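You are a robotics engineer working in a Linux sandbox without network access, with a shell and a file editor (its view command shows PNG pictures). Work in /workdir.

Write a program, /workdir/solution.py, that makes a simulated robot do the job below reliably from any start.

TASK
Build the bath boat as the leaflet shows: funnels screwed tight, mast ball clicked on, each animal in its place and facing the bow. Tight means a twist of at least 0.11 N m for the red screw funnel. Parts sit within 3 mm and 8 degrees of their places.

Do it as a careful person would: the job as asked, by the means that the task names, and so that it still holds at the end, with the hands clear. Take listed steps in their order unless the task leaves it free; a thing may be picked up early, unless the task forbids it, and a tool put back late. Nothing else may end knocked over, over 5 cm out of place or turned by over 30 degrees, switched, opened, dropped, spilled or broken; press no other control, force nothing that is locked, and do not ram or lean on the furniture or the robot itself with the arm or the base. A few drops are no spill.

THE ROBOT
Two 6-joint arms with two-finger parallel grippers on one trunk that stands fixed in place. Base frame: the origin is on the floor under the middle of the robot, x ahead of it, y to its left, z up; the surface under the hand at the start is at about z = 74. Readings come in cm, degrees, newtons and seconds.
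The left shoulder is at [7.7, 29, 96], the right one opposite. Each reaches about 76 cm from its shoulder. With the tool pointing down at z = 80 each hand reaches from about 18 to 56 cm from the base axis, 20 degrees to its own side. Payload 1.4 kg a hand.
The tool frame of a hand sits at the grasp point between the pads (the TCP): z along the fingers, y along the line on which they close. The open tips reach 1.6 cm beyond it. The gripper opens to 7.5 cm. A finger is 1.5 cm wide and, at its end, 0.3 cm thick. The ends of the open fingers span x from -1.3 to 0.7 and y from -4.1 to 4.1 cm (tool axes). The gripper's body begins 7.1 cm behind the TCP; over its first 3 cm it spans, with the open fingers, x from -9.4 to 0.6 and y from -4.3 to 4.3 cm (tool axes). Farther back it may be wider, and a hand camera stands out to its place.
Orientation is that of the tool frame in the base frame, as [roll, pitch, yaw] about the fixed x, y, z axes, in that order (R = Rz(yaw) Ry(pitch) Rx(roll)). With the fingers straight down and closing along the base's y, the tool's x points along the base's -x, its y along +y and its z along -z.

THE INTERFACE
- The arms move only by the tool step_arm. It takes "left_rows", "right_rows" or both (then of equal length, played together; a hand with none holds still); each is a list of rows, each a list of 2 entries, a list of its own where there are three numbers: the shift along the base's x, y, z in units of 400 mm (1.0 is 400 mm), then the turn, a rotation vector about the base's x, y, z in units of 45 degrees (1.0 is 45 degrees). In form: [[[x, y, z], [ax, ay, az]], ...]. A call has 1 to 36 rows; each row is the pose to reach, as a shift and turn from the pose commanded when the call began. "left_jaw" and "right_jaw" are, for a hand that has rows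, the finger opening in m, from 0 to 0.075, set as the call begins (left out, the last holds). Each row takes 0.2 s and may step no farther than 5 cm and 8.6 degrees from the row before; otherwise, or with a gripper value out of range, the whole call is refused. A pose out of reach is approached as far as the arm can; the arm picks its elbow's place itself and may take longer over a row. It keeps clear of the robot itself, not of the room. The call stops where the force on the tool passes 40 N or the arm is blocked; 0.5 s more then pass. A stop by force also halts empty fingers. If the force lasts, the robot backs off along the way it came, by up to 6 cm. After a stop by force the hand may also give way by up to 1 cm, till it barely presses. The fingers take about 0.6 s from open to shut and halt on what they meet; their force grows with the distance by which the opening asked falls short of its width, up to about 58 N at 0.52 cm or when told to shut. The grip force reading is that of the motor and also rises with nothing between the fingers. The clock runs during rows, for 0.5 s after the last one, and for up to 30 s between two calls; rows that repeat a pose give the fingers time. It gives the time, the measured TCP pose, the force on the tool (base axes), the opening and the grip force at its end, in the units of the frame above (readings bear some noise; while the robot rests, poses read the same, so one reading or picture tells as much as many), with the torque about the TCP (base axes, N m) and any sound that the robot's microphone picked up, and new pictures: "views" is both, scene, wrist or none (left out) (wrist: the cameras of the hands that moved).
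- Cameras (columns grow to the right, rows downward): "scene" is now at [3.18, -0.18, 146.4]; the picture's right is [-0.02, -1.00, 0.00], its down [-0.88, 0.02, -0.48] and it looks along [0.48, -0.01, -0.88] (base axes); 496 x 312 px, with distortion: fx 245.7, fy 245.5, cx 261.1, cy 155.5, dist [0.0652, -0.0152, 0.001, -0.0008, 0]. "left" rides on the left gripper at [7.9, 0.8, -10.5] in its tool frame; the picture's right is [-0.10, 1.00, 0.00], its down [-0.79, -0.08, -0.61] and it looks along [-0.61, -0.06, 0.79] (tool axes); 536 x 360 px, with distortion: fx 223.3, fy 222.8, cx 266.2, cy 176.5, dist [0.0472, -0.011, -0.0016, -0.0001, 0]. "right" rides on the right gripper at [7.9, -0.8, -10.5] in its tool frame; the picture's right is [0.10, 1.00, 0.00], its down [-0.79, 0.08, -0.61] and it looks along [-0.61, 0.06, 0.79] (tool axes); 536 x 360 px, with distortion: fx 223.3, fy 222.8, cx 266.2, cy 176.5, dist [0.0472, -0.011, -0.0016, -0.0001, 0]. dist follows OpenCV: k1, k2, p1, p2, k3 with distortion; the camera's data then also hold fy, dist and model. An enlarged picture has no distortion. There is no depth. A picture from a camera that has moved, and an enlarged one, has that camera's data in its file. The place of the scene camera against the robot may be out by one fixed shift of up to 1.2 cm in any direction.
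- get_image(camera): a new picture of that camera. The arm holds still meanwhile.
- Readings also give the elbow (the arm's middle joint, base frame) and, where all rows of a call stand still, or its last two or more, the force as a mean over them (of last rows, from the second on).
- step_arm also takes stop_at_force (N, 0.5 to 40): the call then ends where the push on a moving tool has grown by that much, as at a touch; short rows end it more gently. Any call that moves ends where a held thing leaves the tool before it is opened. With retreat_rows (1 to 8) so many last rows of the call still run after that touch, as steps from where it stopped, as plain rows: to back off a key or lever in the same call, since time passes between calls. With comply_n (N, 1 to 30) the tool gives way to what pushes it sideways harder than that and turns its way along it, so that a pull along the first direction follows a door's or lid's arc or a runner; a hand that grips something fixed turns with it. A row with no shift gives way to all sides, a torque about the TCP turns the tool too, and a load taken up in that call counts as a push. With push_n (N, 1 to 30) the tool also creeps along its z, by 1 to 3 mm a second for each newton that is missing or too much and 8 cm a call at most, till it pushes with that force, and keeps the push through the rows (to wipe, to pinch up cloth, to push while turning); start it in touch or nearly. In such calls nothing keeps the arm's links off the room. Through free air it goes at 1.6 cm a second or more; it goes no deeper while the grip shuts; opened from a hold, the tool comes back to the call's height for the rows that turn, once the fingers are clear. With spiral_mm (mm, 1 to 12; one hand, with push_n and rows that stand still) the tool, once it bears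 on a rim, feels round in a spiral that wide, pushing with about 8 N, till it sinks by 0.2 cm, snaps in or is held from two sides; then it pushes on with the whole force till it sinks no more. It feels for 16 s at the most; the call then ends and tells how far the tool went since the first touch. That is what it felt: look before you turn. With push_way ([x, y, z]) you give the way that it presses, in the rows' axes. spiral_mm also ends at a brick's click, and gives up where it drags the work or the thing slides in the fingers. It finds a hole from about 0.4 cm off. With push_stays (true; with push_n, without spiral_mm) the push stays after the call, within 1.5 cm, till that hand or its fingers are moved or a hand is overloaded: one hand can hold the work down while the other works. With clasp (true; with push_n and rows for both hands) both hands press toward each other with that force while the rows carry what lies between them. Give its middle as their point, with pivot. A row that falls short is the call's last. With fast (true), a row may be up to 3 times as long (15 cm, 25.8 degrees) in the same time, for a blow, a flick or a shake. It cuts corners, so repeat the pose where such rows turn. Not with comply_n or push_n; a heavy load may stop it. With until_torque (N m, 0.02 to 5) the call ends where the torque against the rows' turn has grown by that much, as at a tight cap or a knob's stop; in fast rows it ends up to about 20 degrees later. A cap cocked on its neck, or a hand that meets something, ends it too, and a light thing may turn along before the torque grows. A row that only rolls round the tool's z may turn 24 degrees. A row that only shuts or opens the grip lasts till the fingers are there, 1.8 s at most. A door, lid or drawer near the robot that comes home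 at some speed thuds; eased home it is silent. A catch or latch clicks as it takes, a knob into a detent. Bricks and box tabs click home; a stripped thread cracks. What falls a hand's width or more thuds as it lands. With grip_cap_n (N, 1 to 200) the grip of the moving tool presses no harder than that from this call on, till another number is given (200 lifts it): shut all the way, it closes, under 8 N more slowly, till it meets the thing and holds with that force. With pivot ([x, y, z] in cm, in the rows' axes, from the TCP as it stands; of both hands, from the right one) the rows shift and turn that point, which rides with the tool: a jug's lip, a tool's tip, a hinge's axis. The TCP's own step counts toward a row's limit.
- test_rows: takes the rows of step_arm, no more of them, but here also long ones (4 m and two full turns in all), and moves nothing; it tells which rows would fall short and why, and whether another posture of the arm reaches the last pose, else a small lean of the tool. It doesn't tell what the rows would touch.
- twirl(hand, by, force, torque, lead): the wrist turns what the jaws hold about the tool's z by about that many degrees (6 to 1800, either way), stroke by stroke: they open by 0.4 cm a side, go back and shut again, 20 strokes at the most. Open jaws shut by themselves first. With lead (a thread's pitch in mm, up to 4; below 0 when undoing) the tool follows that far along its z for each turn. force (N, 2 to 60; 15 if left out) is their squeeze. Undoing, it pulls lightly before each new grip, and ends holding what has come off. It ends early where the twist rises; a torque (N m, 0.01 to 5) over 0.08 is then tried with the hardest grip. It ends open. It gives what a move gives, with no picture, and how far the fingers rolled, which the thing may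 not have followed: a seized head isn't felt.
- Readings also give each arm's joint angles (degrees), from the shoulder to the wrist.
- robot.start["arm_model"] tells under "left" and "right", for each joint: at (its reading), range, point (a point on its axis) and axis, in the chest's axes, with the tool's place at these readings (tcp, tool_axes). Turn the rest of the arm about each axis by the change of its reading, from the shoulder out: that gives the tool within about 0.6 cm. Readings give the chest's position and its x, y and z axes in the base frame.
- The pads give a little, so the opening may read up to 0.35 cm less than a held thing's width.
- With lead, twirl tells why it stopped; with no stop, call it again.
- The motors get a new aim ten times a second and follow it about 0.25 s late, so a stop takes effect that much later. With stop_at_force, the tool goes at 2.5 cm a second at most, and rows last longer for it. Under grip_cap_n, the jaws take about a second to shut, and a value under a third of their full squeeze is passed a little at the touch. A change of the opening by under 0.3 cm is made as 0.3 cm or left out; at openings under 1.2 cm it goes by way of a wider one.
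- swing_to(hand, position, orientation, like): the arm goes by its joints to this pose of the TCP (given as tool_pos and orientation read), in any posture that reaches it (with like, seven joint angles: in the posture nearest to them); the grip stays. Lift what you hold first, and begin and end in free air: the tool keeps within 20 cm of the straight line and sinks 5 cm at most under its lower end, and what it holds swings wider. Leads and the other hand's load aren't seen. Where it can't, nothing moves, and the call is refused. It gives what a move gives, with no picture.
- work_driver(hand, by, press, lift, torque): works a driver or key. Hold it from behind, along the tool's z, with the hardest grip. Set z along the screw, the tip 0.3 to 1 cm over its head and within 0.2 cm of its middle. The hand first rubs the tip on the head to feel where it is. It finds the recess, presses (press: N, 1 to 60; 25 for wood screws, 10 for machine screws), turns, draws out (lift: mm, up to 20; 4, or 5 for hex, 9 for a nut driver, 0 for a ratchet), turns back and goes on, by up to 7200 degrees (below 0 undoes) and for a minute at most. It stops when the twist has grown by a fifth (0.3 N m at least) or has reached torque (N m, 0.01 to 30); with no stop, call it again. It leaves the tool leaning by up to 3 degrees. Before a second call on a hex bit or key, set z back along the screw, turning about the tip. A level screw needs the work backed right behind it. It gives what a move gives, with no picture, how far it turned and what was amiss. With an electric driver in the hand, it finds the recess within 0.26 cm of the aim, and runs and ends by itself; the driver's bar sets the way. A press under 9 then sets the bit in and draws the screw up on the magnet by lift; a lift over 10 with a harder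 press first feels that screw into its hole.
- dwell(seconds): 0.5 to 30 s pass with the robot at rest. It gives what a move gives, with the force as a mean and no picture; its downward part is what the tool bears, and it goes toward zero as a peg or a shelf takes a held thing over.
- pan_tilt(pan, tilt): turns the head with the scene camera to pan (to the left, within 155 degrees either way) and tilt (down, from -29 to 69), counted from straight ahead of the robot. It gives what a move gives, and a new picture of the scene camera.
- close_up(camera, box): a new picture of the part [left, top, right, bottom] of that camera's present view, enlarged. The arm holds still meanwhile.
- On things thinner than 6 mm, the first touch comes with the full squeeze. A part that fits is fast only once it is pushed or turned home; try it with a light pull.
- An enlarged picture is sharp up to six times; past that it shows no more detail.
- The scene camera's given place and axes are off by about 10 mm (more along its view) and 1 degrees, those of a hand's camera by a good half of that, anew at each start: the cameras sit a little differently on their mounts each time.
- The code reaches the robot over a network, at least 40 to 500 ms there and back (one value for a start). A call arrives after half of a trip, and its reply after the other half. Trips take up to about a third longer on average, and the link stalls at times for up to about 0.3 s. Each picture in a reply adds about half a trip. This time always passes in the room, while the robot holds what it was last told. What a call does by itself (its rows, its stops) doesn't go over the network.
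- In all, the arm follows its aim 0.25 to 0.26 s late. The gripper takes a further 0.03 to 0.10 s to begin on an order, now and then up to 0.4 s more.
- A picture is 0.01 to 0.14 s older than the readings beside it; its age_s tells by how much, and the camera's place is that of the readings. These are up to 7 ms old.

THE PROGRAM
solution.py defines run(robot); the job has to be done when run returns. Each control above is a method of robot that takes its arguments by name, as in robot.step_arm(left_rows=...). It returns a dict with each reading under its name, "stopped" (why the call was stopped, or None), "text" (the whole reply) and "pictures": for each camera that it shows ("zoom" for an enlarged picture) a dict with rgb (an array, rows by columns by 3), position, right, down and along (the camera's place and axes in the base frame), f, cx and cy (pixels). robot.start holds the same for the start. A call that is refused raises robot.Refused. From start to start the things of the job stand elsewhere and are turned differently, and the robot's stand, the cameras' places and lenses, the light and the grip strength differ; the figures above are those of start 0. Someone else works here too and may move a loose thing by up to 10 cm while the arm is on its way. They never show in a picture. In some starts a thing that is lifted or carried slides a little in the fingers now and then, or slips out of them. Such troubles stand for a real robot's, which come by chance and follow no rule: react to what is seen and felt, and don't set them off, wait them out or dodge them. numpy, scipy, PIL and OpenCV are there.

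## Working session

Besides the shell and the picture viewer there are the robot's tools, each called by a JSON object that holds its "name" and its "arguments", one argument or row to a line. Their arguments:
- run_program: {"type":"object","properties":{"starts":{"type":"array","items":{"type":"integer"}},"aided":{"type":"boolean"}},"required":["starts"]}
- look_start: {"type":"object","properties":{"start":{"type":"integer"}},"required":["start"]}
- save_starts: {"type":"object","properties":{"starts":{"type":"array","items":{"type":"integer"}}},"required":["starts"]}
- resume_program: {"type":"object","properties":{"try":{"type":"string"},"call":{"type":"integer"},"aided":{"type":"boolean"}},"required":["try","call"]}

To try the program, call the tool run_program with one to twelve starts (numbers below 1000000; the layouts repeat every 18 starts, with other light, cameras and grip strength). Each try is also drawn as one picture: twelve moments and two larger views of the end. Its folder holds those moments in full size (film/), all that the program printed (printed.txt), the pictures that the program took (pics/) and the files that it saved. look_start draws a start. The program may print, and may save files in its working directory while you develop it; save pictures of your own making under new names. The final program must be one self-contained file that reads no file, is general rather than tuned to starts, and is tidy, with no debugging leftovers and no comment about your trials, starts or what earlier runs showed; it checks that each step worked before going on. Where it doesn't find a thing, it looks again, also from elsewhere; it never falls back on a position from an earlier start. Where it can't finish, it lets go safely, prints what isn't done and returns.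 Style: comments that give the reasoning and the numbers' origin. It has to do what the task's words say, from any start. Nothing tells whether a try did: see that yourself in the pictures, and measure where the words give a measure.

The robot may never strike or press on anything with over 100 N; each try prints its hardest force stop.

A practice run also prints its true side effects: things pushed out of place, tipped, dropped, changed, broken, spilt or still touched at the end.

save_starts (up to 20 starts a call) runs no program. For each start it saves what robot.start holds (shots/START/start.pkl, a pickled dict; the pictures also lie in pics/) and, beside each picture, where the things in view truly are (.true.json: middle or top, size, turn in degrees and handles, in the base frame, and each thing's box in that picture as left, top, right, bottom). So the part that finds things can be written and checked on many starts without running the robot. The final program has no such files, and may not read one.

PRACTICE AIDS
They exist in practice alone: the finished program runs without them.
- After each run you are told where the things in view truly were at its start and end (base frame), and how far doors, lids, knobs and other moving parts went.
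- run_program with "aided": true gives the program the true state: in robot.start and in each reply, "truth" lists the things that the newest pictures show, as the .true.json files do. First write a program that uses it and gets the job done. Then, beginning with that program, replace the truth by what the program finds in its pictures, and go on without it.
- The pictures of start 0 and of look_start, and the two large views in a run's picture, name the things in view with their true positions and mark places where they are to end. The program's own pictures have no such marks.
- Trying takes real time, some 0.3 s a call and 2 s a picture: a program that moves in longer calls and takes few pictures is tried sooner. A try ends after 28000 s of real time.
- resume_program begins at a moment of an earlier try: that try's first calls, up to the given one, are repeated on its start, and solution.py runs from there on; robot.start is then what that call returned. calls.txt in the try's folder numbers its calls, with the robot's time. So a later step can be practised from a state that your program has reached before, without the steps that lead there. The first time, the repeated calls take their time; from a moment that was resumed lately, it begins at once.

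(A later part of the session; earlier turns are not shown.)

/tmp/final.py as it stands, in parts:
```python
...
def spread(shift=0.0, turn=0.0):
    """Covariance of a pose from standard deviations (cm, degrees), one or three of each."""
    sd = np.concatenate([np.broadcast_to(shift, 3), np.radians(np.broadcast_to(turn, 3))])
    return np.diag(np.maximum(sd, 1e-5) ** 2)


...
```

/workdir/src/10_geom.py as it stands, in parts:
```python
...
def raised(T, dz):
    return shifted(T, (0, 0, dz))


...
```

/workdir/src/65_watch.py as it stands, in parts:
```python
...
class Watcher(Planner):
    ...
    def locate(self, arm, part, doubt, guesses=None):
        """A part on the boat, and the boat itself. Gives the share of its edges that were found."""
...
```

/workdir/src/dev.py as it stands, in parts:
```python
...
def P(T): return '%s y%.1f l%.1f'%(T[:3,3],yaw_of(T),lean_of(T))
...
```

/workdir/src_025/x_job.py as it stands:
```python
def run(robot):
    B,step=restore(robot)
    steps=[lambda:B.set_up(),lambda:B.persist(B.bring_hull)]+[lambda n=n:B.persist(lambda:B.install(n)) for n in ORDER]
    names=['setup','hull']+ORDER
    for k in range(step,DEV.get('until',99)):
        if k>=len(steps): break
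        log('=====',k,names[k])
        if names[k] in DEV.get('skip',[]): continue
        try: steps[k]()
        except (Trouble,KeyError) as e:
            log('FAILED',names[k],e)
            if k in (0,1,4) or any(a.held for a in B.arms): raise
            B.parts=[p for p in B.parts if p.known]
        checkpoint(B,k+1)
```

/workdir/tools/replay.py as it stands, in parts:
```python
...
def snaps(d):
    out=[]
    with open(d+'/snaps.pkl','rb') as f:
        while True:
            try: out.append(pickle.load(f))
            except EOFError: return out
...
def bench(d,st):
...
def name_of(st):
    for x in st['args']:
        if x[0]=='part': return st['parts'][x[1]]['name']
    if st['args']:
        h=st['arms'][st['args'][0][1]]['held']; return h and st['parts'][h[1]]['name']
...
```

```bash
cd /workdir && cat tools/replay.py src/dev.py src/x_job.py; grep -c "inf None" runs/03[56]_*/log.txt; grep -B3 "inf None" runs/03[56]_*/log.txt | grep "=====\|inf None" | cut -c1-120
```

```text
# offline replay of one vision step from snaps.pkl:  B,args,kw=bench(run,snap)
import os; os.environ['OFFLINE']='1'
from lib import *
import lib
from picmap import picmap
QUIET=[False]
class Fake:
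    def __init__(s,d,start,n): s.m=picmap(d); s.start=start; s.n=n; s.t=0
    def pic(s,key):
        s.n+=1; f=s.m[s.n]; data=json.load(open(f+'.json')); data['rgb']=cv2.imread(f+'.png')[...,::-1]; return {'pictures':{key:data}}
    def get_image(s,camera): return s.pic(camera)
    def close_up(s,camera,box): return s.pic('zoom')
def snaps(d):
    out=[]
    with open(d+'/snaps.pkl','rb') as f:
        while True:
            try: out.append(pickle.load(f))
            except EOFError: return out
CACHE={}
def bench(d,st):
    if d not in CACHE:
        ck=pickle.load(open(sorted(glob.glob(d+'/ck*.pkl'))[0],'rb')); r=Fake(d,ck['start'],0); B=Builder(r); B.head=Eye(r,'scene',Frame(ck['headT']),ck['head']); B.all=list(B.parts); CACHE[d]=B
    B=CACHE[d]; B.robot.n=st['n']; lib.ROBOT[0]=B.robot; st=pickle.loads(pickle.dumps(st))
    B.parts=[]
    for s in st['parts']: B.parts.append(next(p for p in B.all if p.name==s['name'] and p not in B.parts))
    fr=lambda f:None if f is None else B.parts[f[1]] if f[0]=='part' else B.arms[f[1]].hand
    B.__dict__.update(st['B']); B.head.frame.local=st['headT']; B.observer=None if st.get('observer') is None else B.arms[st['observer']]
    for a,s in zip(B.arms,st['arms']): a.camera.local=s.pop('camera'); a.held=fr(s.pop('held')); a.__dict__.update(s); a.update_frames()
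    for p,s in zip(B.parts,st['parts']): p.parent=fr(s.pop('parent')); p.support=fr(s.pop('support',None)); p.__dict__.update(s)
    args=[B.arms[x[1]] if x[0]=='arm' else B.parts[x[1]] if x[0]=='part' else Seat(None if x[1] is None else B.parts[x[1]],*x[2:]) if x[0]=='seat' else x[1] for x in st['args']]
    return B,args,st['kw']
def name_of(st):
    for x in st['args']:
        if x[0]=='part': return st['parts'][x[1]]['name']
    if st['args']:
        h=st['arms'][st['args'][0][1]]['held']; return h and st['parts'][h[1]]['name']
src=open('/workdir/src/dev.py').read()
exec(src[src.index('ROBOT=[None]'):src.index('def check(b)')],vars(lib)); lib.LOG[0]=sys.stdout
os.makedirs('/workdir/off',exist_ok=True); os.chdir('/workdir/off')
def quiet(): lib.LOG[0]=open(os.devnull,'w'); lib.overlay=lambda *a:None
# ---- development hooks (not part of the final program) ----
import sys, os, pickle, json, time
sys.path.insert(0,'/workdir/tools')
np.set_printoptions(precision=2,suppress=True,linewidth=200)
DEV=json.load(open('/workdir/dev.json')) if os.path.exists('/workdir/dev.json') else {}
class Counted:
    def __init__(s,robot): s.robot=robot; s.start=robot.start; s.n=0; s.last=robot.start; s.t=0
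    def __getattr__(s,name):
        if name.startswith('__'): raise AttributeError(name)
        f=getattr(s.robot,name)
        if not callable(f) or isinstance(f,type): return f
        def call(**k):
            r=f(**k); s.n+=1; s.t=r.get('t',s.t)
            if 'left_tool_pos' in r: s.last=r
            text=r.get('text','')
            for line in text.split('\n'):
                if any(w in line.lower() for w in('sound','heard','click','thud','crack','reach')): log('  REPLY',line[:200])
            if r.get('stopped'): log('  STOPPED',r['stopped'])
            return r
        return call
ROBOT=[None]; LOG=[None]
def log(*a): print('%4d %4.0f'%(ROBOT[0].n,ROBOT[0].t),*a,file=LOG[0],flush=True)
def overlay(fit,name):
    ims=[]
    for pic in dict.fromkeys(o.picture for o in fit.outlines):
        im=(255*(np.clip(pic.rgb,0,255)/255)**.7).astype(np.uint8)
        for o in fit.outlines:
            if o.picture is not pic: continue
            px=pic.project(apply(o.thing.T,o.points)); ok=(abs(o.residuals()[0])<2.5*o.tolerance())&(o.weight>.2)
            for (u,v),k in zip(px+.5,ok): u,v=int(u),int(v); im[max(v-1,0):max(v+1,0),max(u-1,0):max(u+1,0)]=(0,255,0) if k else (255,0,255)
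        ims.append(np.pad(im,((0,max(0,360-im.shape[0])),(0,0),(0,0))))
    os.makedirs('fits',exist_ok=True)
    if ims: cv2.imwrite('fits/%04d_%s.jpg'%(ROBOT[0].n,name.replace(' ','_')),np.hstack(ims)[...,::-1],[1,92])
def P(T): return '%s y%.1f l%.1f'%(T[:3,3],yaw_of(T),lean_of(T))
def D(d): return '%s %s'%(d[:3],np.degrees(d[3:]).round(1))
def trace(what,*a):
    if what=='survey':
        c,parts,plan=a; log('survey',[(n,T[:2,3].round(1)) for m,n,T,_ in c if len(c)<6 and m>.3],'; '.join('%s %.2f'%(p.name,m) for p in parts for m,n,T,_ in c if T is p.local and m<.7),'MISSING',[p.name for p in parts if not p.known])
    elif what=='=====':
        if getattr(CUR[0],'at',None)!=a[0]: CUR[0].at=a[0]; checkpoint(CUR[0],a[0]); log(what,*a)
        if a[0]>=DEV.get('until',99): raise Failure('until')
    elif what=='mount': arm,fit,m,s=a; log('mount',arm.side,D(difference(m.local,arm.nominal_mount)),'%.2f'%s); overlay(fit,'mount%.2f'%s)
    elif what=='landmark': arm,fit,l,s,c=a; s<.6 and c>100 and (log('landmark',arm.side,l.name,'%.2f %d'%(s,c)),overlay(fit,l.name))
    elif what=='attempt': overlay(a[3],'attempt%.2f'%a[1]) if a[1]<.65 else 0; a[1]<.65 and log(what,a[0].name,'%.2f'%a[1],D(a[2]))
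    elif what=='boat': a[0]<.65 and (log('boat %.2f %d'%a[:2]),overlay(a[2],'boat'))
    elif what=='stroke': pass
    elif what=='see boat': len(a[0])>1 and log(what,np.round(a[0],2))
    elif what=='TROUBLE' and isinstance(a[0],ValueError):
        import traceback; log('TROUBLE ValueError',traceback.format_exc())
    elif what=='share': (a[1]<.6*a[2] or a[1]<.3) and log('share',a[0].name,'%.2f was %.2f'%a[1:])
    elif what=='adjust': a[0].misses=a[1]
    elif what=='head': b,fit,T=a; log('adjust',np.array(b.misses).round(1),*[x.errors*([57.3]*8+[1]*3+[57.3]*2) for x in b.arms]); log('head',D(difference(b.head.frame.T,T)),'%.2f %.2f'%(fit.support(b.deck)[0],fit.support(b.hull)[0])); overlay(fit,'head'); check(b)
    else:
        out=[]
        for x in a:
            if isinstance(x,Fit): overlay(x,what)
            elif isinstance(x,Part): out.append(x.name)
            elif isinstance(x,Arm): out.append(x.side)
            elif isinstance(x,np.ndarray) and x.shape==(4,4): out.append(P(x))
            elif isinstance(x,np.ndarray) and x.shape==(6,) and abs(x[3:]).max()<.6 and not (x==x.round(1)).all(): out.append(D(x))
            elif isinstance(x,(float,np.floating)): out.append('%.2f'%x)
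            else: out.append(str(x))
        log(what,*out)
def check(b):
    n=int(os.getcwd().split('start')[-1].split('_')[0])
    if n>17: return
    NAMES={'blue boat hull':'hull','steel ballast bar':'ballast','red paddle wheel':'wheel','cream boat deck':'deck','white boat cabin':'cabin','green cabin roof':'roof','brown boat mast':'mast','striped lifebuoy':'buoy','yellow pennant':'pennant','red screw funnel':'funnel','red mast ball':'ball'}
    OFFS={'hull':-2.25,'pennant':-1.35,'fox head':.5,'giraffe head':.4,'lion head':.15}; out=[]
    for t in json.load(open(f'/workdir/shots/{n}/pics/000_scene.true.json'))['things']:
        k=NAMES.get(t['name'],t['name']); T=upright(*t['centre'][:2],74,t['yaw'])@pose((-OFFS.get(k,0),0,0))
        e=sorted([p.T[:2,3]-T[:2,3] for p in b.parts if p.name==k and p.known],key=length)
        if e: out.append('%s %s'%(k,(e[0]*10).round().astype(int)))
    log('check mm',' '.join(out))
def state(B,step=0):
    fr=lambda f:None if f is None else ('part',B.parts.index(f)) if f in B.parts else ('hand',[a.hand for a in B.arms].index(f))
    st=dict(step=step,n=ROBOT[0].n,start=B.start0,head=B.head_data,headT=B.head.frame.local,
      observer=B.observer and B.arms.index(B.observer),B={k:v for k,v in B.__dict__.items() if isinstance(v,(np.ndarray,float,int,np.floating)) or k=='first_seen'},
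      arms=[{**{k:v for k,v in a.__dict__.items() if isinstance(v,(np.ndarray,float,np.floating,int))},'camera':a.camera.local,'held':fr(a.held)} for a in B.arms],
      parts=[{**{k:v for k,v in p.__dict__.items() if k not in('kind','shape','parent','support')},'parent':fr(p.parent),'support':fr(p.support)} for p in B.parts])
    return st
def checkpoint(B,step): pickle.dump(state(B,step),open('ck%02d.pkl'%step,'wb')); log('CHECKPOINT',step,'call',ROBOT[0].n)
SNAPS=[]
def snapped(name):
    f=getattr(Builder,name)
    def g(B,*a,**k):
        if SNAPS is not None and hasattr(B,'head_data'):
            st=state(B); st.pop('start'); st.pop('head'); st['what']=name; st['kw']=k
            st['args']=[('arm',B.arms.index(x)) if isinstance(x,Arm) else ('part',B.parts.index(x)) if isinstance(x,Part) else ('seat',None if x.support is None else B.parts.index(x.support),x.local,x.entry,x.point,x.fall) if isinstance(x,Seat) else ('val',x) for x in a]
            with open('snaps.pkl','ab') as out: pickle.dump(st,out)
        return f(B,*a,**k)
    setattr(Builder,name,g)
if 'OFFLINE' not in os.environ:
    for _n in('refind','measure','confirm','check_load','check_table','check_boat','locate'): snapped(_n)
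def restore(robot):
    r=robot.robot
    if r.start['t']<0.5:
        B=Builder(robot); B.start0=dict(r.start); orig=robot.robot.pan_tilt
        class Tap:
            def __getattr__(s,n):
                if n!='pan_tilt': return getattr(r,n)
                def f(**k): x=orig(**k); B.head_data=x['pictures']['scene']; return x
                return f
        robot.robot=Tap(); return B,0
    st=pickle.load(open('/workdir/'+DEV['resume'],'rb')); robot.start=st['start']; robot.n=st['n']; B=Builder(robot); B.start0=st['start']; B.head_data=st['head']
    fr=lambda f:None if f is None else B.parts[f[1]] if f[0]=='part' else B.arms[f[1]].hand
    B.__dict__.update(st['B']); B.head=Eye(robot,'scene',Frame(st['headT']),st['head'])
    for a,s in zip(B.arms,st['arms']): a.camera.local=s.pop('camera'); a.held=fr(s.pop('held')); a.__dict__.update(s); a.update_frames()
    for p,s in zip(B.parts,st['parts']): p.parent=fr(s.pop('parent')); p.support=fr(s.pop('support',None)); p.__dict__.update(s)
    return B,st['step']
_run=run
def run(robot):
    ROBOT[0]=Counted(robot); LOG[0]=open('log.txt','w'); t=time.time()
    try: _run(ROBOT[0])
    except Exception:
        import traceback; log(traceback.format_exc()); print(traceback.format_exc().strip().split("\n")[-1][:150])
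    log('end, real %.0f s'%(time.time()-t))
CUR=[None]
_awk=awkwardness; OFF=[np.eye(4)]
def awkwardness(s): return _awk(OFF[0]@s)
def exercise(B,n):
    if n in DEV.get('tow',[]):
        back=B.bring_boat_back; todo=[3,5,7,10,14,19]
        def f():
            if len(ORDER)+1-len(B.to_do()) in todo:
                todo.pop(0); B.site=upright(38,3,74,-102) if len(todo)%2 else upright(34,-3,74,-90); OFF[0]=upright(34,-3,74,-90)@inverse(B.site); log('EXERCISE tow')
            back()
        B.bring_boat_back=f
    if n in DEV.get('trim',[]):
        seat=B.seat
        def g(p):
            s=seat(p)
            if p.name=='pennant' and not p.done: s.local=s.local@upright(0,0,0,(12,-25)[n%2])
            return s
        B.seat=g
    if n in DEV.get('rescrew',[]):
        fh=B.funnel_height; cnt=[0]
        def h(*a):
            cnt[0]+=1; r=fh(*a)
            return (r[0],0.0) if cnt[0] in ((2,3,4,23,24,25) if n%2 else (10,11,12,17,18,19)) else r
        B.funnel_height=h
def run(robot):
    B,step=restore(robot); CUR[0]=B
    ORDER[:]=[n for n in ORDER if n not in DEV.get('skip',[])]
    exercise(B,int(os.getcwd().split('start')[-1].split('_')[0]))
    if step: B.set_up=lambda:None
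    else: log('=====',0,'setup')
    try:
        B.build(); log('BUILT'); print('BUILT')
    except (Failure,Trouble) as e:
        log('FAILED',e); print('FAILED',B.to_do()[:1],e)
        if 'until' not in str(e): B.give_up()
runs/035_start115/log.txt:0
runs/035_start169/log.txt:1
runs/035_start187/log.txt:0
runs/035_start50/log.txt:1
runs/035_start58/log.txt:0
runs/035_start62/log.txt:1
runs/035_start63/log.txt:0
runs/035_start64/log.txt:0
runs/035_start65/log.txt:0
runs/035_start66/log.txt:0
runs/035_start67/log.txt:2
runs/035_start97/log.txt:0
runs/036_start187/log.txt:0
runs/036_start50/log.txt:0
runs/036_start58/log.txt:0
runs/036_start62/log.txt:0
runs/036_start64/log.txt:0
runs/036_start65/log.txt:0
runs/036_start66/log.txt:0
runs/036_start67/log.txt:2
runs/035_start169/log.txt:1343 2216 observer left inf None
runs/035_start50/log.txt: 442  628 observer right inf None
runs/035_start62/log.txt: 256  445 observer right inf None
runs/035_start67/log.txt: 235  311 observer right inf None
runs/035_start67/log.txt:1319 2228 observer left inf None
runs/036_start67/log.txt: 230  319 observer right inf None
runs/036_start67/log.txt: 263  361 observer right inf None
```

```bash
cd /workdir && cat src/55_bench.py src/50_room.py
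```

```text
# --------------------------------------------------------------------------
# The workplace: arms, cameras and parts, and how they are measured against each other
# --------------------------------------------------------------------------

PLAY = np.radians([0.12, 0.08, 0.08, 0.12, 0.15, 0.15])   # of each joint, left over after calibration


class Bench:
    def __init__(self, robot):
        self.robot = robot
        self.arms = [Arm(robot, 'left'), Arm(robot, 'right')]
        for arm in self.arms:
            arm.eye = Eye(robot, arm.side, arm.camera, robot.start['pictures'][arm.side])
        self.kinds = all_kinds()
        self.parts = [Part(name, self.kinds[name]) for name in list(self.kinds) + ['funnel', 'buoy']]
        self.hull, self.deck = self.parts[:2]
        self.walls = np.zeros((0, 8), np.float32)
        self.head = self.first_seen = self.site = None
        self.boat_moved = False
        self.observer = None   # the free arm, while its camera watches the other at work
        self.random = np.random.default_rng(0)   # for sampling poses; a second attempt gets new ones
        self.front = None   # the table reaches at least this near, since parts stood there

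    def other(self, arm):
        return self.arms[arm is self.arms[0]]

    def arm_things(self):
        return [thing for arm in self.arms for thing in [arm.hand, arm.forearm] + arm.fingers]

    def scenery(self):
        return self.arm_things() + [part for part in self.parts if part.known]

    def columns(self, arm, without=(), other_arm=True, berth=BERTH):
        """Everything that is in this arm's way."""
        parts = [part for part in self.parts if part.known and part is not arm.held and part not in without]
        return np.vstack([ROBOT_COLUMNS, self.walls] + [part_columns(part) for part in parts]
                         + ([arm_columns(self.other(arm), [self.other(arm).q], berth)] if other_arm else []))

    def room(self, arm, columns):
        return clearance(*arm_spheres(arm, arm.target[None], arm.opening, arm.held), columns)[0]

    def go(self, arm, q, wanted=2.5):
        if np.abs(q - arm.target).max() < 1e-3:
            return
        for berth in (BERTH, 0):   # arms that are close already can't keep the full berth
            room, corners = route(arm, q, self.columns(arm, berth=berth), wanted)
            if room > 0.4:
                self.observer = None
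                return arm.travel(corners, 2.2 if arm.held else 3.2)
        raise Trouble(f'the {arm.side} arm has no clear way')

    def park(self, arm):
        """Beside the table's near corner, where the arm hides nothing."""
        other = self.other(arm)
        if self.room(arm, arm_columns(other, [other.q])) < 1.5:   # first straight away from the other arm
            self.go(arm, arm.target + (0.15 * arm.sign, 0, 0, 0, 0, 0))
        self.go(arm, arm.linkage.backward(hand_pose((22, 46 * arm.sign, 98), 45 * arm.sign, 15)))

    def hand_doubt(self, arm, scale=1.0):
        J = arm.jacobian(arm.q) * PLAY
        return scale ** 2 * (J @ J.T + spread(0.03, 0.05))

    def survey(self):
        """Look over the table with the head's camera for all parts whose places aren't known."""
        self.walls = survey(self.head, self.parts, self.arm_things()).walls(self.scenery())

    # ---- calibration ----

    def set_up(self):
        """The hands are centimetres from where they are read, and the cameras sit askew. All of
        that is measured first, with the deck and the hull as landmarks."""
        for tilt in (55, 52, 58, 55):
            try:
                self.first_look(tilt)
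                return self.calibrate()
            except SETBACKS as trouble:
                trace('TROUBLE', trouble)
                reason = trouble
        raise Failure(reason)

    def first_look(self, tilt):
        for arm in self.arms:
            self.park(arm)
        for part in self.parts:
            part.known = False
        data = self.robot.pan_tilt(pan=0, tilt=tilt)['pictures']['scene']
        self.head = Eye(self.robot, 'scene', Frame(camera_pose(data)), data)
        self.survey()
        if not (self.hull.known and self.deck.known):
            raise Trouble("the hull or the deck isn't to be seen")
        self.first_seen = [self.deck.local, self.hull.local]

    def calibrate(self):
        sightings = []
        for arm in self.arms:
            for number, q in enumerate(self.viewpoints(arm)):
                self.go(arm, q, 4)
                arm.stroke(arm.modelled(q))
                if number == 0:
                    self.find_mount(arm)
                sightings += self.sight_landmarks(arm, first=not any(s[0] is arm for s in sightings))
                self.adjust(sightings)
            self.park(arm)
        if min(sum(s[0] is arm for s in sightings) for arm in self.arms) < 3:
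            raise Trouble("a hand's camera didn't recognise the deck")
        self.align_head()
        for part in self.parts[2:]:   # the calibrated camera tells the small parts apart far better
            part.known = False
        self.survey()
        self.front = min(part.points()[:, 0].min() for part in self.parts if part.known and not part.kind.grey)

    def viewpoints(self, arm, count=7):
        """Postures, as unlike as may be, with the deck or the hull in the part of the picture
        that the fingers leave free."""
        random, columns = self.random, self.columns(arm)
        found = []
        for number in range(1500):
            landmark = self.deck if number % 3 else self.hull
            camera = hand_pose((0, 0, 0), arm.sign * random.uniform(-140, 50), random.uniform(-5, 45)) \
                @ pose(R=about('x', random.uniform(-15, 15))) @ arm.nominal_mount
            sight = camera[:3, :3] @ unit(np.array([0, -0.27, 1]))
            camera[:3, 3] = apply(landmark.T, landmark.kind.middle) - sight * random.uniform(22, 30)
            q = arm.linkage.backward(camera @ inverse(arm.nominal_mount))
            if arm.linkage.margin(q) > 6 and q[2] > 0.45 and sight[2] < -0.7:
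                found.append((q, landmark is self.deck))
        q = np.array([entry[0] for entry in found])
        middles, radii = arm_spheres(arm, q, 7.5)
        clear = (clearance(middles, radii, columns, 6) > 5) & (over_table(middles, radii) > 9)
        of_deck = np.array([entry[1] for entry in found])[clear]
        q = q[clear]
        weights = np.array([2, 2, 1.5, 0.7, 0.7, 0.5])
        chosen = [q[of_deck][np.argmin(np.abs(q[of_deck] - np.median(q[of_deck], 0)) @ weights)]]
        while len(chosen) < count:
            chosen.append(q[np.argmax(np.min([np.linalg.norm((q - c) * weights, axis=1) for c in chosen], 0))])
        return chosen[:1] + sorted(chosen[1:], key=lambda posture: posture[5])

    def find_mount(self, arm):
        """Where the camera sits on the hand, from the outlines of the hand's own fingers."""
        views = []
        for opening in (2.0, 7.5):
            arm.set_jaws(opening, 5)
            fingers = [Frame(finger.local, shape=finger.shape) for finger in arm.fingers]
            views.append((arm.eye.whole(), arm.eye.zoom([apply(arm.hand.T, (-1, y, 0)) for y in (-5, 5)]), fingers))
        body = Frame(np.eye(4), shape=arm.hand.shape)
        mount = Frame(arm.nominal_mount)
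        for whole, close, _ in views:
            whole.frame = close.frame = mount
        best = None
        for start in (0, -0.6, 0.6):   # along the fingers the fit has false minima
            mount.local = shifted(arm.nominal_mount, (0, 0, start))
            Fit({mount: spread(0.6, 0.01)}, [(view[:1], view[2], [body]) for view in views], (1.3, 1, 0.7, 0.45, 0.3))
            fit = Fit({mount: spread(0.3, 0.3)}, [(view[:2], view[2], [body]) for view in views], (0.2, 0.1, 0.05))
            support = np.mean([fit.support(finger)[0] for view in views for finger in view[2]])
            trace('mount', arm, fit, mount, support)
            if best is None or support > best[0]:
                best = support, mount.local
        arm.camera.local = best[1]

    def sight_landmarks(self, arm, first):
        """The deck's and the hull's poses in the hand's axes, with their doubts."""
        picture, scenery, landmarks = arm.eye.whole(), self.scenery(), [self.deck, self.hull]
        if first:
            truth = self.deck.local
            results = seek(picture, self.deck, scenery, 6, range(-12, 13, 3), 0.25)
            if not results:
                return []
            arm.hand.local = truth @ inverse(results[0][1]) @ arm.hand.local
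            Fit({arm.hand: spread(1, 4)}, [([picture], landmarks[:1], scenery)], (2.6, 1.8, 1.1, 0.7))
        else:
            Fit({arm.hand: self.hand_doubt(arm, 4)}, [([picture], landmarks, scenery)], (1.6, 0.9))
        seen = []
        for landmark in landmarks:
            probe, others = Frame(landmark.T, shape=landmark.shape), [it for it in scenery if it is not landmark]
            fit = Fit({probe: spread(1, 3)}, [([picture], [probe], others)], (0.9, 0.45, 0.2), 400)
            support, count = fit.support(probe)
            trace('landmark', arm, fit, landmark, support, count)
            if support > 0.55 and count > 120:
                seen.append((landmark, inverse(arm.hand.T) @ probe.T, fit.doubt(probe) * 2 + spread(0.01, 0.03)))
        return [(arm, arm.q, seen)] if seen else []

    def adjust(self, sightings):
        """Least squares for both arms' errors and the places of the two landmarks."""
        landmarks, flat, m = [self.deck, self.hull], [0, 1, 5], len(Arm.ERROR_SPREAD)
        prior = np.concatenate([Arm.ERROR_SPREAD] * 2 + [(1.2, 1.2, 0.015)] * 2)
        for _ in range(4):
            now = np.concatenate([arm.errors - Arm.USUAL_ERRORS for arm in self.arms]
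                                 + [difference(a.local, b)[flat] for a, b in zip(landmarks, self.first_seen)])
            H, g, misses = np.diag(prior ** -2.0), -now / prior ** 2, []
            for arm, q, seen in sightings:
                hand, n = arm.modelled(q), 6 * len(seen)
                r, J, C = np.zeros(n), np.zeros((n, len(prior))), np.zeros((n, n))
                columns = m * self.arms.index(arm) + np.arange(m)
                for k, (landmark, relative, doubt) in enumerate(seen):
                    rows, T = slice(6 * k, 6 * k + 6), hand @ relative
                    r[rows], C[rows, rows] = difference(landmark.T, T), doubt
                    J[rows, columns] = arm.error_jacobian(q, T[:3, 3])
                    J[rows, 2 * m + 3 * landmarks.index(landmark) + np.arange(3)] = -np.eye(6)[:, flat]
                play = J[:, columns[:6]] * PLAY
                W = np.linalg.inv(C + play @ play.T)
                misses.append(r @ W @ r / n)
                W /= 1 + misses[-1] / 4   # a bad sighting counts less
                H, g = H + J.T @ W @ J, g + J.T @ W @ r
            step = np.linalg.solve(H, g)
            for arm, change in zip(self.arms, step[:2 * m].reshape(2, m)):
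                arm.errors = arm.errors + change
            for landmark, change in zip(landmarks, step[2 * m:].reshape(2, 3)):
                landmark.local = nudged(landmark.local, np.eye(6)[:, flat] @ change)
        for arm in self.arms:
            arm.update_frames()
        trace('adjust', self, misses)

    def align_head(self):
        """Fits the head's camera to the landmarks."""
        camera, landmarks = self.head.frame, [self.deck, self.hull]
        camera.local = self.deck.local @ inverse(self.first_seen[0]) @ camera.local
        picture = self.head.zoom(np.vstack([part.points() for part in landmarks]), 2)
        fit = Fit({camera: spread(1, 1)}, [([picture], landmarks, self.scenery())], (1.4, 0.7, 0.3, 0.2), 500)
        trace('head', self, fit, camera.local)
        if min(fit.support(landmark)[0] for landmark in landmarks) < 0.4:
            raise Trouble('the deck or the hull has been moved')
# --------------------------------------------------------------------------
# Keeping clear. The arm is a set of spheres. Everything else is a set of columns that rise
# from the table, so a pose that is clear can also be left straight upward.
# A column is a row of x, y, cos and sin of its yaw, top, half length, half width, corner radius.
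# --------------------------------------------------------------------------

# The robot's own crossbar, its neck and the feet of its arms.
ROBOT_COLUMNS = np.array([(4, 0, 1, 0, 88, 14, 44, 1), (0, 0, 1, 0, 160, 7, 7, 7), (6, 30, 1, 0, 105, 7.2, 7.2, 7.2),
                          (6, -30, 1, 0, 105, 7.2, 7.2, 7.2)], np.float32)
# The robot stops its arms up to 6 cm before these spheres would meet, so they get that much more.
BERTH = 4.0


def hand_spheres():
    """Rows of x, y, z, radius and finger (1, -1, or 0 for the rest), with the fingers shut.
    The body's and the camera's spheres are half a centimetre oversize."""
    rows = []
    for z, count in ((1.42, 2), (0.9, 3), (0.3, 3), (-0.5, 3), (-1.4, 4), (-2.5, 4), (-3.9, 4), (-5.6, 4)):
        back, front, inner, outer = [np.interp(z, FINGER[:, 0], column) for column in FINGER.T[1:]]
        thick = max((outer - inner) / 2, 0.16)
        for x, r in zip(np.linspace(front - thick, back + 0.2, count), np.linspace(thick, 0.2, count)):
            rows += [(x, side * (inner + r), z, r, side) for side in (1, -1)]
    rows += [(x, y, -8.7, 2.0, 0) for x in (-7.9, -5.5, -3.2, -0.9) for y in (-3.2, -1.1, 1.1, 3.2)]
    rows += [(-4.4, 0, z, r, 0) for z, r in ((-13, 3.9), (-18, 4.5), (-24, 5))]
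    rows += [(x, 0, z, 1.5, 0) for x, z in ((1, -12.7), (3.3, -12.2), (5.6, -11.7))]
    rows += [(8.3, y, -12, 1.8, 0) for y in (0.9, -0.9)] + [(7.6, 0, -10.6, 1, 0)]
    return np.array(rows, np.float32)


HAND = hand_spheres()


def part_columns(part):
    T = part.T
    if lean_of(T) > 15:
        points = part.points()
        middle = (points.min(0) + points.max(0)) / 2
        r = np.linalg.norm(points[:, :2] - middle[:2], axis=1).max()
        return np.array([(middle[0], middle[1], 1, 0, points[:, 2].max(), r, r, r)], np.float32)
    blocks = part.kind.blocks
    tops = apply(T, blocks[:, [0, 1, 3]])
    return np.column_stack([tops[:, :2], np.tile(unit(T[:2, 0]), (len(blocks), 1)), tops[:, 2],
                            blocks[:, 4:]]).astype(np.float32)


def hand_middles(T, opening):
    """The middles of the hand's spheres at many poses: poses x spheres x 3."""
    local = HAND[:, :3] + np.zeros((len(T), 1, 3))
    local[..., 1] += np.reshape(opening, (-1, 1)) * HAND[:, 4] / 2
    return local @ T[:, :3, :3].transpose(0, 2, 1) + T[:, None, :3, 3]


def arm_spheres(arm, q, opening, load=None):
    """Middles and radii of the hand, the forearm and a held part, at many postures."""
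    true = q + arm.errors[:6]
    T, joints = arm.footing() @ arm.linkage.forward(true), apply(arm.footing(), arm.linkage.joints(true))
    forearm = joints[:, 2:3] + np.array([0.25, 0.5, 0.75])[:, None] * (joints[:, 1:2] - joints[:, 2:3])
    middles, radii = [hand_middles(T, opening), forearm], [HAND[:, 3], [5, 5, 5]]
    if load is not None:
        middles.append(apply(load.local, load.kind.points) @ T[:, :3, :3].transpose(0, 2, 1) + T[:, None, :3, 3])
        radii.append(np.full(len(load.kind.points), 0.1))
    return np.concatenate(middles, 1).astype(np.float32), np.concatenate(radii).astype(np.float32)


def arm_columns(arm, postures, berth=BERTH):
    """The other arm as an obstacle, in all of these postures."""
    middles, radii = arm_spheres(arm, np.array(postures), arm.opening)
    radii[0] = 3   # stands for the fingers
    large = radii > 1.4
    middles, r = middles[:, large].reshape(-1, 3), np.tile(radii[large] + berth, len(postures))
    return np.column_stack([middles[:, :2], r * 0 + 1, r * 0, middles[:, 2] + r, r, r, r]).astype(np.float32)


def clearance(middles, radii, columns, horizon=3.0):
    """For each posture the least distance (cm) to a column, up to the horizon."""
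    least = np.full(len(middles), horizon, np.float32)
    low, high = (middles - radii[:, None]).min(0), (middles + radii[:, None]).max(0)
    for x, y, c, s, top, long, wide, corner in columns:
        extent = math.hypot(long, wide) + horizon
        near = np.flatnonzero((low[:, 0] < x + extent) & (high[:, 0] > x - extent) & (low[:, 1] < y + extent)
                              & (high[:, 1] > y - extent) & (low[:, 2] < top + horizon))
        if len(near):
            dx, dy, dz = (middles[:, near] - np.float32([x, y, top])).transpose(2, 0, 1)
            u, v = np.abs(c * dx + s * dy) - (long - corner), np.abs(c * dy - s * dx) - (wide - corner)
            side = np.hypot(np.maximum(u, 0), np.maximum(v, 0)) + np.minimum(np.maximum(u, v), 0) - corner
            d = np.hypot(np.maximum(side, 0), np.maximum(dz, 0)) + np.minimum(np.maximum(side, dz), 0)
            least = np.minimum(least, (d - radii[near]).min(1))
    return least


def over_table(middles, radii):
    return (middles[..., 2] - radii).min(1) - TABLE


def lifted(arm, q, rise):
    """The posture that much higher; at the edge of the reach it draws in as it rises."""
    linkage = arm.linkage
    poses = np.tile(raised(linkage.forward(q), rise), (100, 1, 1))
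    poses[:, :3, 3] -= np.outer(np.arange(100) * 0.15, turns(2, q[0])[:, 0])
    options = linkage.backward(poses)
    bent = options[:, 2] > min(q[2] - 1e-3, math.radians(18))
    return np.clip(options[bent.argmax() if bent.any() else -1],
                   np.minimum(linkage.LOW, q), np.maximum(linkage.HIGH, q))


def route(arm, goal, columns, wanted=2.5):
    """A way to the goal: up, across by the joints, and down. The lowest way that keeps the
    wanted distance (cm) is taken. Gives the distance that it keeps, and its corners."""

    def room(a, b, n):
        middles, radii = arm_spheres(arm, np.linspace(a, b, n), arm.opening, arm.held)
        return np.minimum(clearance(middles, radii, columns, wanted + 1), over_table(middles, radii))

    def climbs(q):
        """Postures above an end; on the way up nothing may come nearer than it is there."""
        found, least = [(0, q)], min(room(q, q, 1)[0], wanted / 2) - 0.35
        for rise in (2, 4, 7, 10, 13, 16, 20, 24):
            top = lifted(arm, q, rise)
            if room(found[-1][1], top, 4).min() < least:
                break
            found.append((rise, top))
        return found

    ups, downs = climbs(arm.target), climbs(goal)
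    best = (-np.inf, None)
    for i, k in sorted(np.ndindex(len(ups), len(downs)), key=lambda pair: ups[pair[0]][0] + downs[pair[1]][0]):
        spare = room(ups[i][1], downs[k][1], 36).min()
        if spare > best[0] + 0.1:
            best = spare, [top for _, top in ups[1:i + 1] + downs[k::-1]]
        if spare >= wanted:
            break
    return best
```

```bash
cd /workdir && cat tools/t47.py | head -40; cat > tools/t48.py <<'E'
from replay import *
d='/workdir/runs/036_start67'
for st in snaps(d):
    if st['what']=='confirm' and name_of(st)=='ballast':
        B,args,kw=bench(d,st)
        arm,part,seat=args
        print('call',st['n'],'observer',st['observer'], 'start',lib.P(part.local),'home',lib.P(part.home))
        for g in (part.local,part.home,raised(part.home,seat.entry)):
            B,args,kw=bench(d,st); arm,part,seat=args
            s=B.locate(arm,part,spread(0.2,3),[g])
E
cd tools && python t48.py
```

```text
from replay import *
import re
quiet()
for d in sorted(glob.glob('/workdir/runs/036_*')+glob.glob('/workdir/runs/035_*')):
  L=[l for l in open(d+'/log.txt')]
  tries={int(l.split()[0]):l for l in L if ' try ' in l}
  meas={int(l.split()[0]):np.array(re.search(r'\[([^\]]*)\]',l)[1].split(),float) for l in L if ' measure ' in l}
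  series=[]
  for st in snaps(d):
    if st['what']!='measure' or st['n'] not in tries: continue
    k=int(re.search(r' (\d+) \[',tries[st['n']])[1])
    if k==0: series.append([])
    series[-1].append(st)
  for s in series:
    if len(s)<7: continue
    rows=[]
    for st in s:
        B,(arm,seat),kw=bench(d,st); part=arm.held
        if not rows: S0=seat.T; g0=part.local
        f=lambda H,g: (apply(inverse(S0)@H@g,seat.point)-seat.point)[:2]
        m=meas.get(min(n for n in meas if n>st['n']))
        rows.append(np.concatenate([f(arm.modelled(arm.target),g0),f(arm.modelled(arm.q),g0),m[:2],(inverse(S0)@seat.T)[:2,3],f(arm.modelled(arm.q),part.local)-f(arm.modelled(arm.q),g0)]))
    R=np.array(rows)*10
    c,r,m,h,g=R[:,:2],R[:,2:4],R[:,4:6],R[:,6:8],R[:,8:]
    print(d[-12:],part.name,len(s),arm.side,np.degrees(arm.q).round(),'obs' if B.observer else '-')
    for a,ax in enumerate('xy'):
        print('   ',ax,'sd cmd %.1f read-cmd %.1f meas-read %.1f meas-cmd %.1f meas %.1f hull %.1f grip %.1f'%tuple(v[:,a].std() for v in (c,r-c,m-r,m-c,m,h,g)),'| cmd',(c[:,a]-c[0,a]).round(1)[:9],'meas',m[:,a].round(1)[:9])
call 243 observer None start [ 1.44 -0.11 -0.15] y1.7 l5.1 home [1.5  0.   0.45] y0.0 l0.0
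 245    0 locate ballast [ 1.5  -0.1  -0.01] y0.7 l5.3 0.81 hull 0.86 [34.34 -2.74 74.  ] y-90.0 l0.0
 245    0 locate ballast [ 1.37 -0.09  0.39] y0.1 l0.9 0.80 hull 0.84 [34.33 -2.68 74.  ] y-90.0 l0.0
 245    0 locate ballast [ 1.63 -0.04  0.99] y0.0 l1.1 0.67 hull 0.92 [34.34 -2.55 74.  ] y-90.0 l0.0
call 282 observer None start [ 1.75  0.07 -0.02] y-0.1 l7.6 home [1.5  0.   0.45] y0.0 l0.0
 284    0 locate ballast [1.68 0.01 0.07] y-1.4 l11.6 0.73 hull 0.93 [34.4  -2.46 74.  ] y-89.2 l0.0
 284    0 locate ballast [1.38 0.1  0.45] y-0.2 l0.7 0.85 hull 0.85 [34.4  -2.46 74.  ] y-89.2 l0.0
 284    0 locate ballast [1.44 0.03 0.6 ] y-2.2 l15.2 0.78 hull 0.91 [34.41 -2.47 74.  ] y-89.2 l0.0
```

```bash
cd /workdir && cat src/67_search.py; sed -n '/^class Part/,$p' src/35_parts.py; cat src/90_run.py
```

```text
# --------------------------------------------------------------------------
# Finding what is lost: moved by someone, hidden, dropped or fallen over
# --------------------------------------------------------------------------

def stray_places(picture, part, scenery):
    """Places on the boat where the picture shows the part's colours and nothing known has them."""
    grid = np.stack(np.meshgrid(*[np.arange(0, size, 3.0) for size in picture.size]), -1)
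    pixels, features = grid.reshape(-1, 2), colour_features(picture.colours(grid))
    index, depth, paint, _ = cast(picture, scenery, pixels)
    expected = nearest_paint(len(pixels), index, depth, paint).reshape(grid.shape[:2])
    match = np.max([paint_match(features, colour) for colour in part.kind.paints], 0)
    mask = (match > 0.4) & (match > paint_match(features, expected) + 0.2) & (expected != PAINT['any'])
    count, _, sizes, middles = cv2.connectedComponentsWithStats(
        cv2.morphologyEx(mask.astype(np.uint8), cv2.MORPH_OPEN, np.ones((3, 3))))
    places = []
    for label in sorted(range(1, count), key=lambda label: -sizes[label, -1])[:3]:
        # The patch's middle lies about a centimetre over the surface that is behind it.
        pixel = middles[label] * 3
        depth = cast(picture, scenery, pixel[None])[1]
        ground = apply(picture.frame.T, np.append((pixel - picture.centre) / picture.f, 1) * depth.min())[2] \
            if len(depth) else TABLE
        if sizes[label, -1] > 14:
            places.append(np.append(picture.on_plane(pixel, ground + 1)[:2], ground))
    return places


class Seeker(Watcher):
    def find_boat(self):
        """By the deck if that is on, since it hides the hull; the rest goes along."""
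        top = self.deck if self.deck.done else self.hull
        probe = Part(top.name, top.kind)
        probe.local = top.T
        others = [thing for thing in self.scenery() if self.hull not in thing.lineage()]
        merit = recognise(self.head.zoom(top.points(), 13), probe, others, 12, 60)
        trace('find boat', merit, difference(probe.T, top.T))
        if merit < 0.3:
            raise Trouble("the boat isn't to be seen")
        self.hull.local, self.boat_moved = levelled(probe.T @ inverse(top.T) @ self.hull.T), False

    def look_from_above(self, place, arms):
        """Brings one of the hands' cameras over a place. Gives its arm, or None."""
        ring = level(circle(2.5, *place[:2], 12), place[2] + 0.5)
        _, q, arm = min(((*self.viewpoint(arm, place, (40, 70), [ring], self.columns(arm, other_arm=False)), arm)
                         for arm in arms), key=lambda option: option[0])
        if q is None:
            return None
        self.make_way(arm)
        self.go(arm, q)
        arm.stroke(arm.modelled(q))
        return arm

    def inspect(self, part, place):
        """A close look for the part round a place on the table or on the boat, however it lies."""
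        arm, last, kind = self.look_from_above(place, self.free_arms()), part.local, part.kind
        if arm is None:
            return False
        on_boat = place[2] > TABLE + 0.2
        starts = [pose(place) @ rest for rest in [np.eye(4)] + kind.rests]
        if part.home is not None:   # it may have dropped into its seat, or on to that seat's rim
            seat = self.seat(part)
            starts += [raised(seat.T, height) for height in (0, seat.entry)] * (length((seat.T[:3, 3] - place)[:2]) < 4)
        merit = recognise(arm.eye.zoom([place], kind.radius + 4), part, self.scenery(), 3, 180,
                          {arm.hand: self.hand_doubt(arm, 1.5)}, starts)
        trace('inspect', part, place, merit, part.T)
        if 0.2 < merit and (on_boat or merit < 0.6):   # it may lean on something, which takes two views
            self.post_observer(arm, part, apply(part.T, kind.middle), [arm.q])
            pictures = self.look(arm, part.points())
            things, doubts = self.see_boat(arm, pictures, self.hull) if on_boat else (
                [], {looker.hand: self.hand_doubt(looker) for looker in self.lookers(arm)})
            free = about_point(spread(0.6, 15), -part.T[:3, :3] @ kind.middle)
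            fit = self.fit({part: free, **doubts}, pictures, [part] + things, (1, 0.6, 0.3, 0.12, 0.06))
            merit = fit.support(part)[0]
            trace('inspect2', part, merit, part.T, fit)
        part.known = merit > 0.5
        if not part.known:
            part.local = last
        return part.known

    def outlooks(self):
        """The head's camera first, then the hands' over various parts of the table."""
        for arm in self.free_arms():
            self.park(arm)
        if self.boat_moved:
            self.find_boat()
        yield self.head
        for x, y in ((45, 8), (35, 35), (62, 22)):
            for arm in self.free_arms():
                if self.look_from_above(np.array([x, y * arm.sign, TABLE]), [arm]):
                    yield arm.eye

    def search(self):
        """Looks till the places of all parts are known, or there is nowhere else to look from."""
        for eye in self.outlooks():
            plan = survey(eye, self.parts, self.arm_things())
            lost = [part for part in self.parts if not part.known and self.holder(part) is None]
            boat = eye.zoom(self.hull.points(), 5) if lost and self.hull.done else None
            scenery = self.scenery()
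            places = {part: [np.append(spot[:2], TABLE) for spot, kinds in plan.spots(scenery, [part.kind]) if kinds]
                      + (stray_places(boat, part, scenery) if boat else []) for part in lost}
            for part in lost:
                trace('lost', part, part.T, places[part])
                for place in sorted(places[part], key=lambda place: length((place - part.T[:3, 3])[:2]))[:3]:
                    if self.inspect(part, place):
                        break
            if all(part.known for part in lost):
                return
def run(robot):
    builder = Builder(robot)
    try:
        builder.build()
        print('The boat is built.')
    except Failure as reason:
        builder.give_up()
        print(f"Stopped: {reason}. Not done: {', '.join(builder.to_do()) or 'the last check'}.")
```

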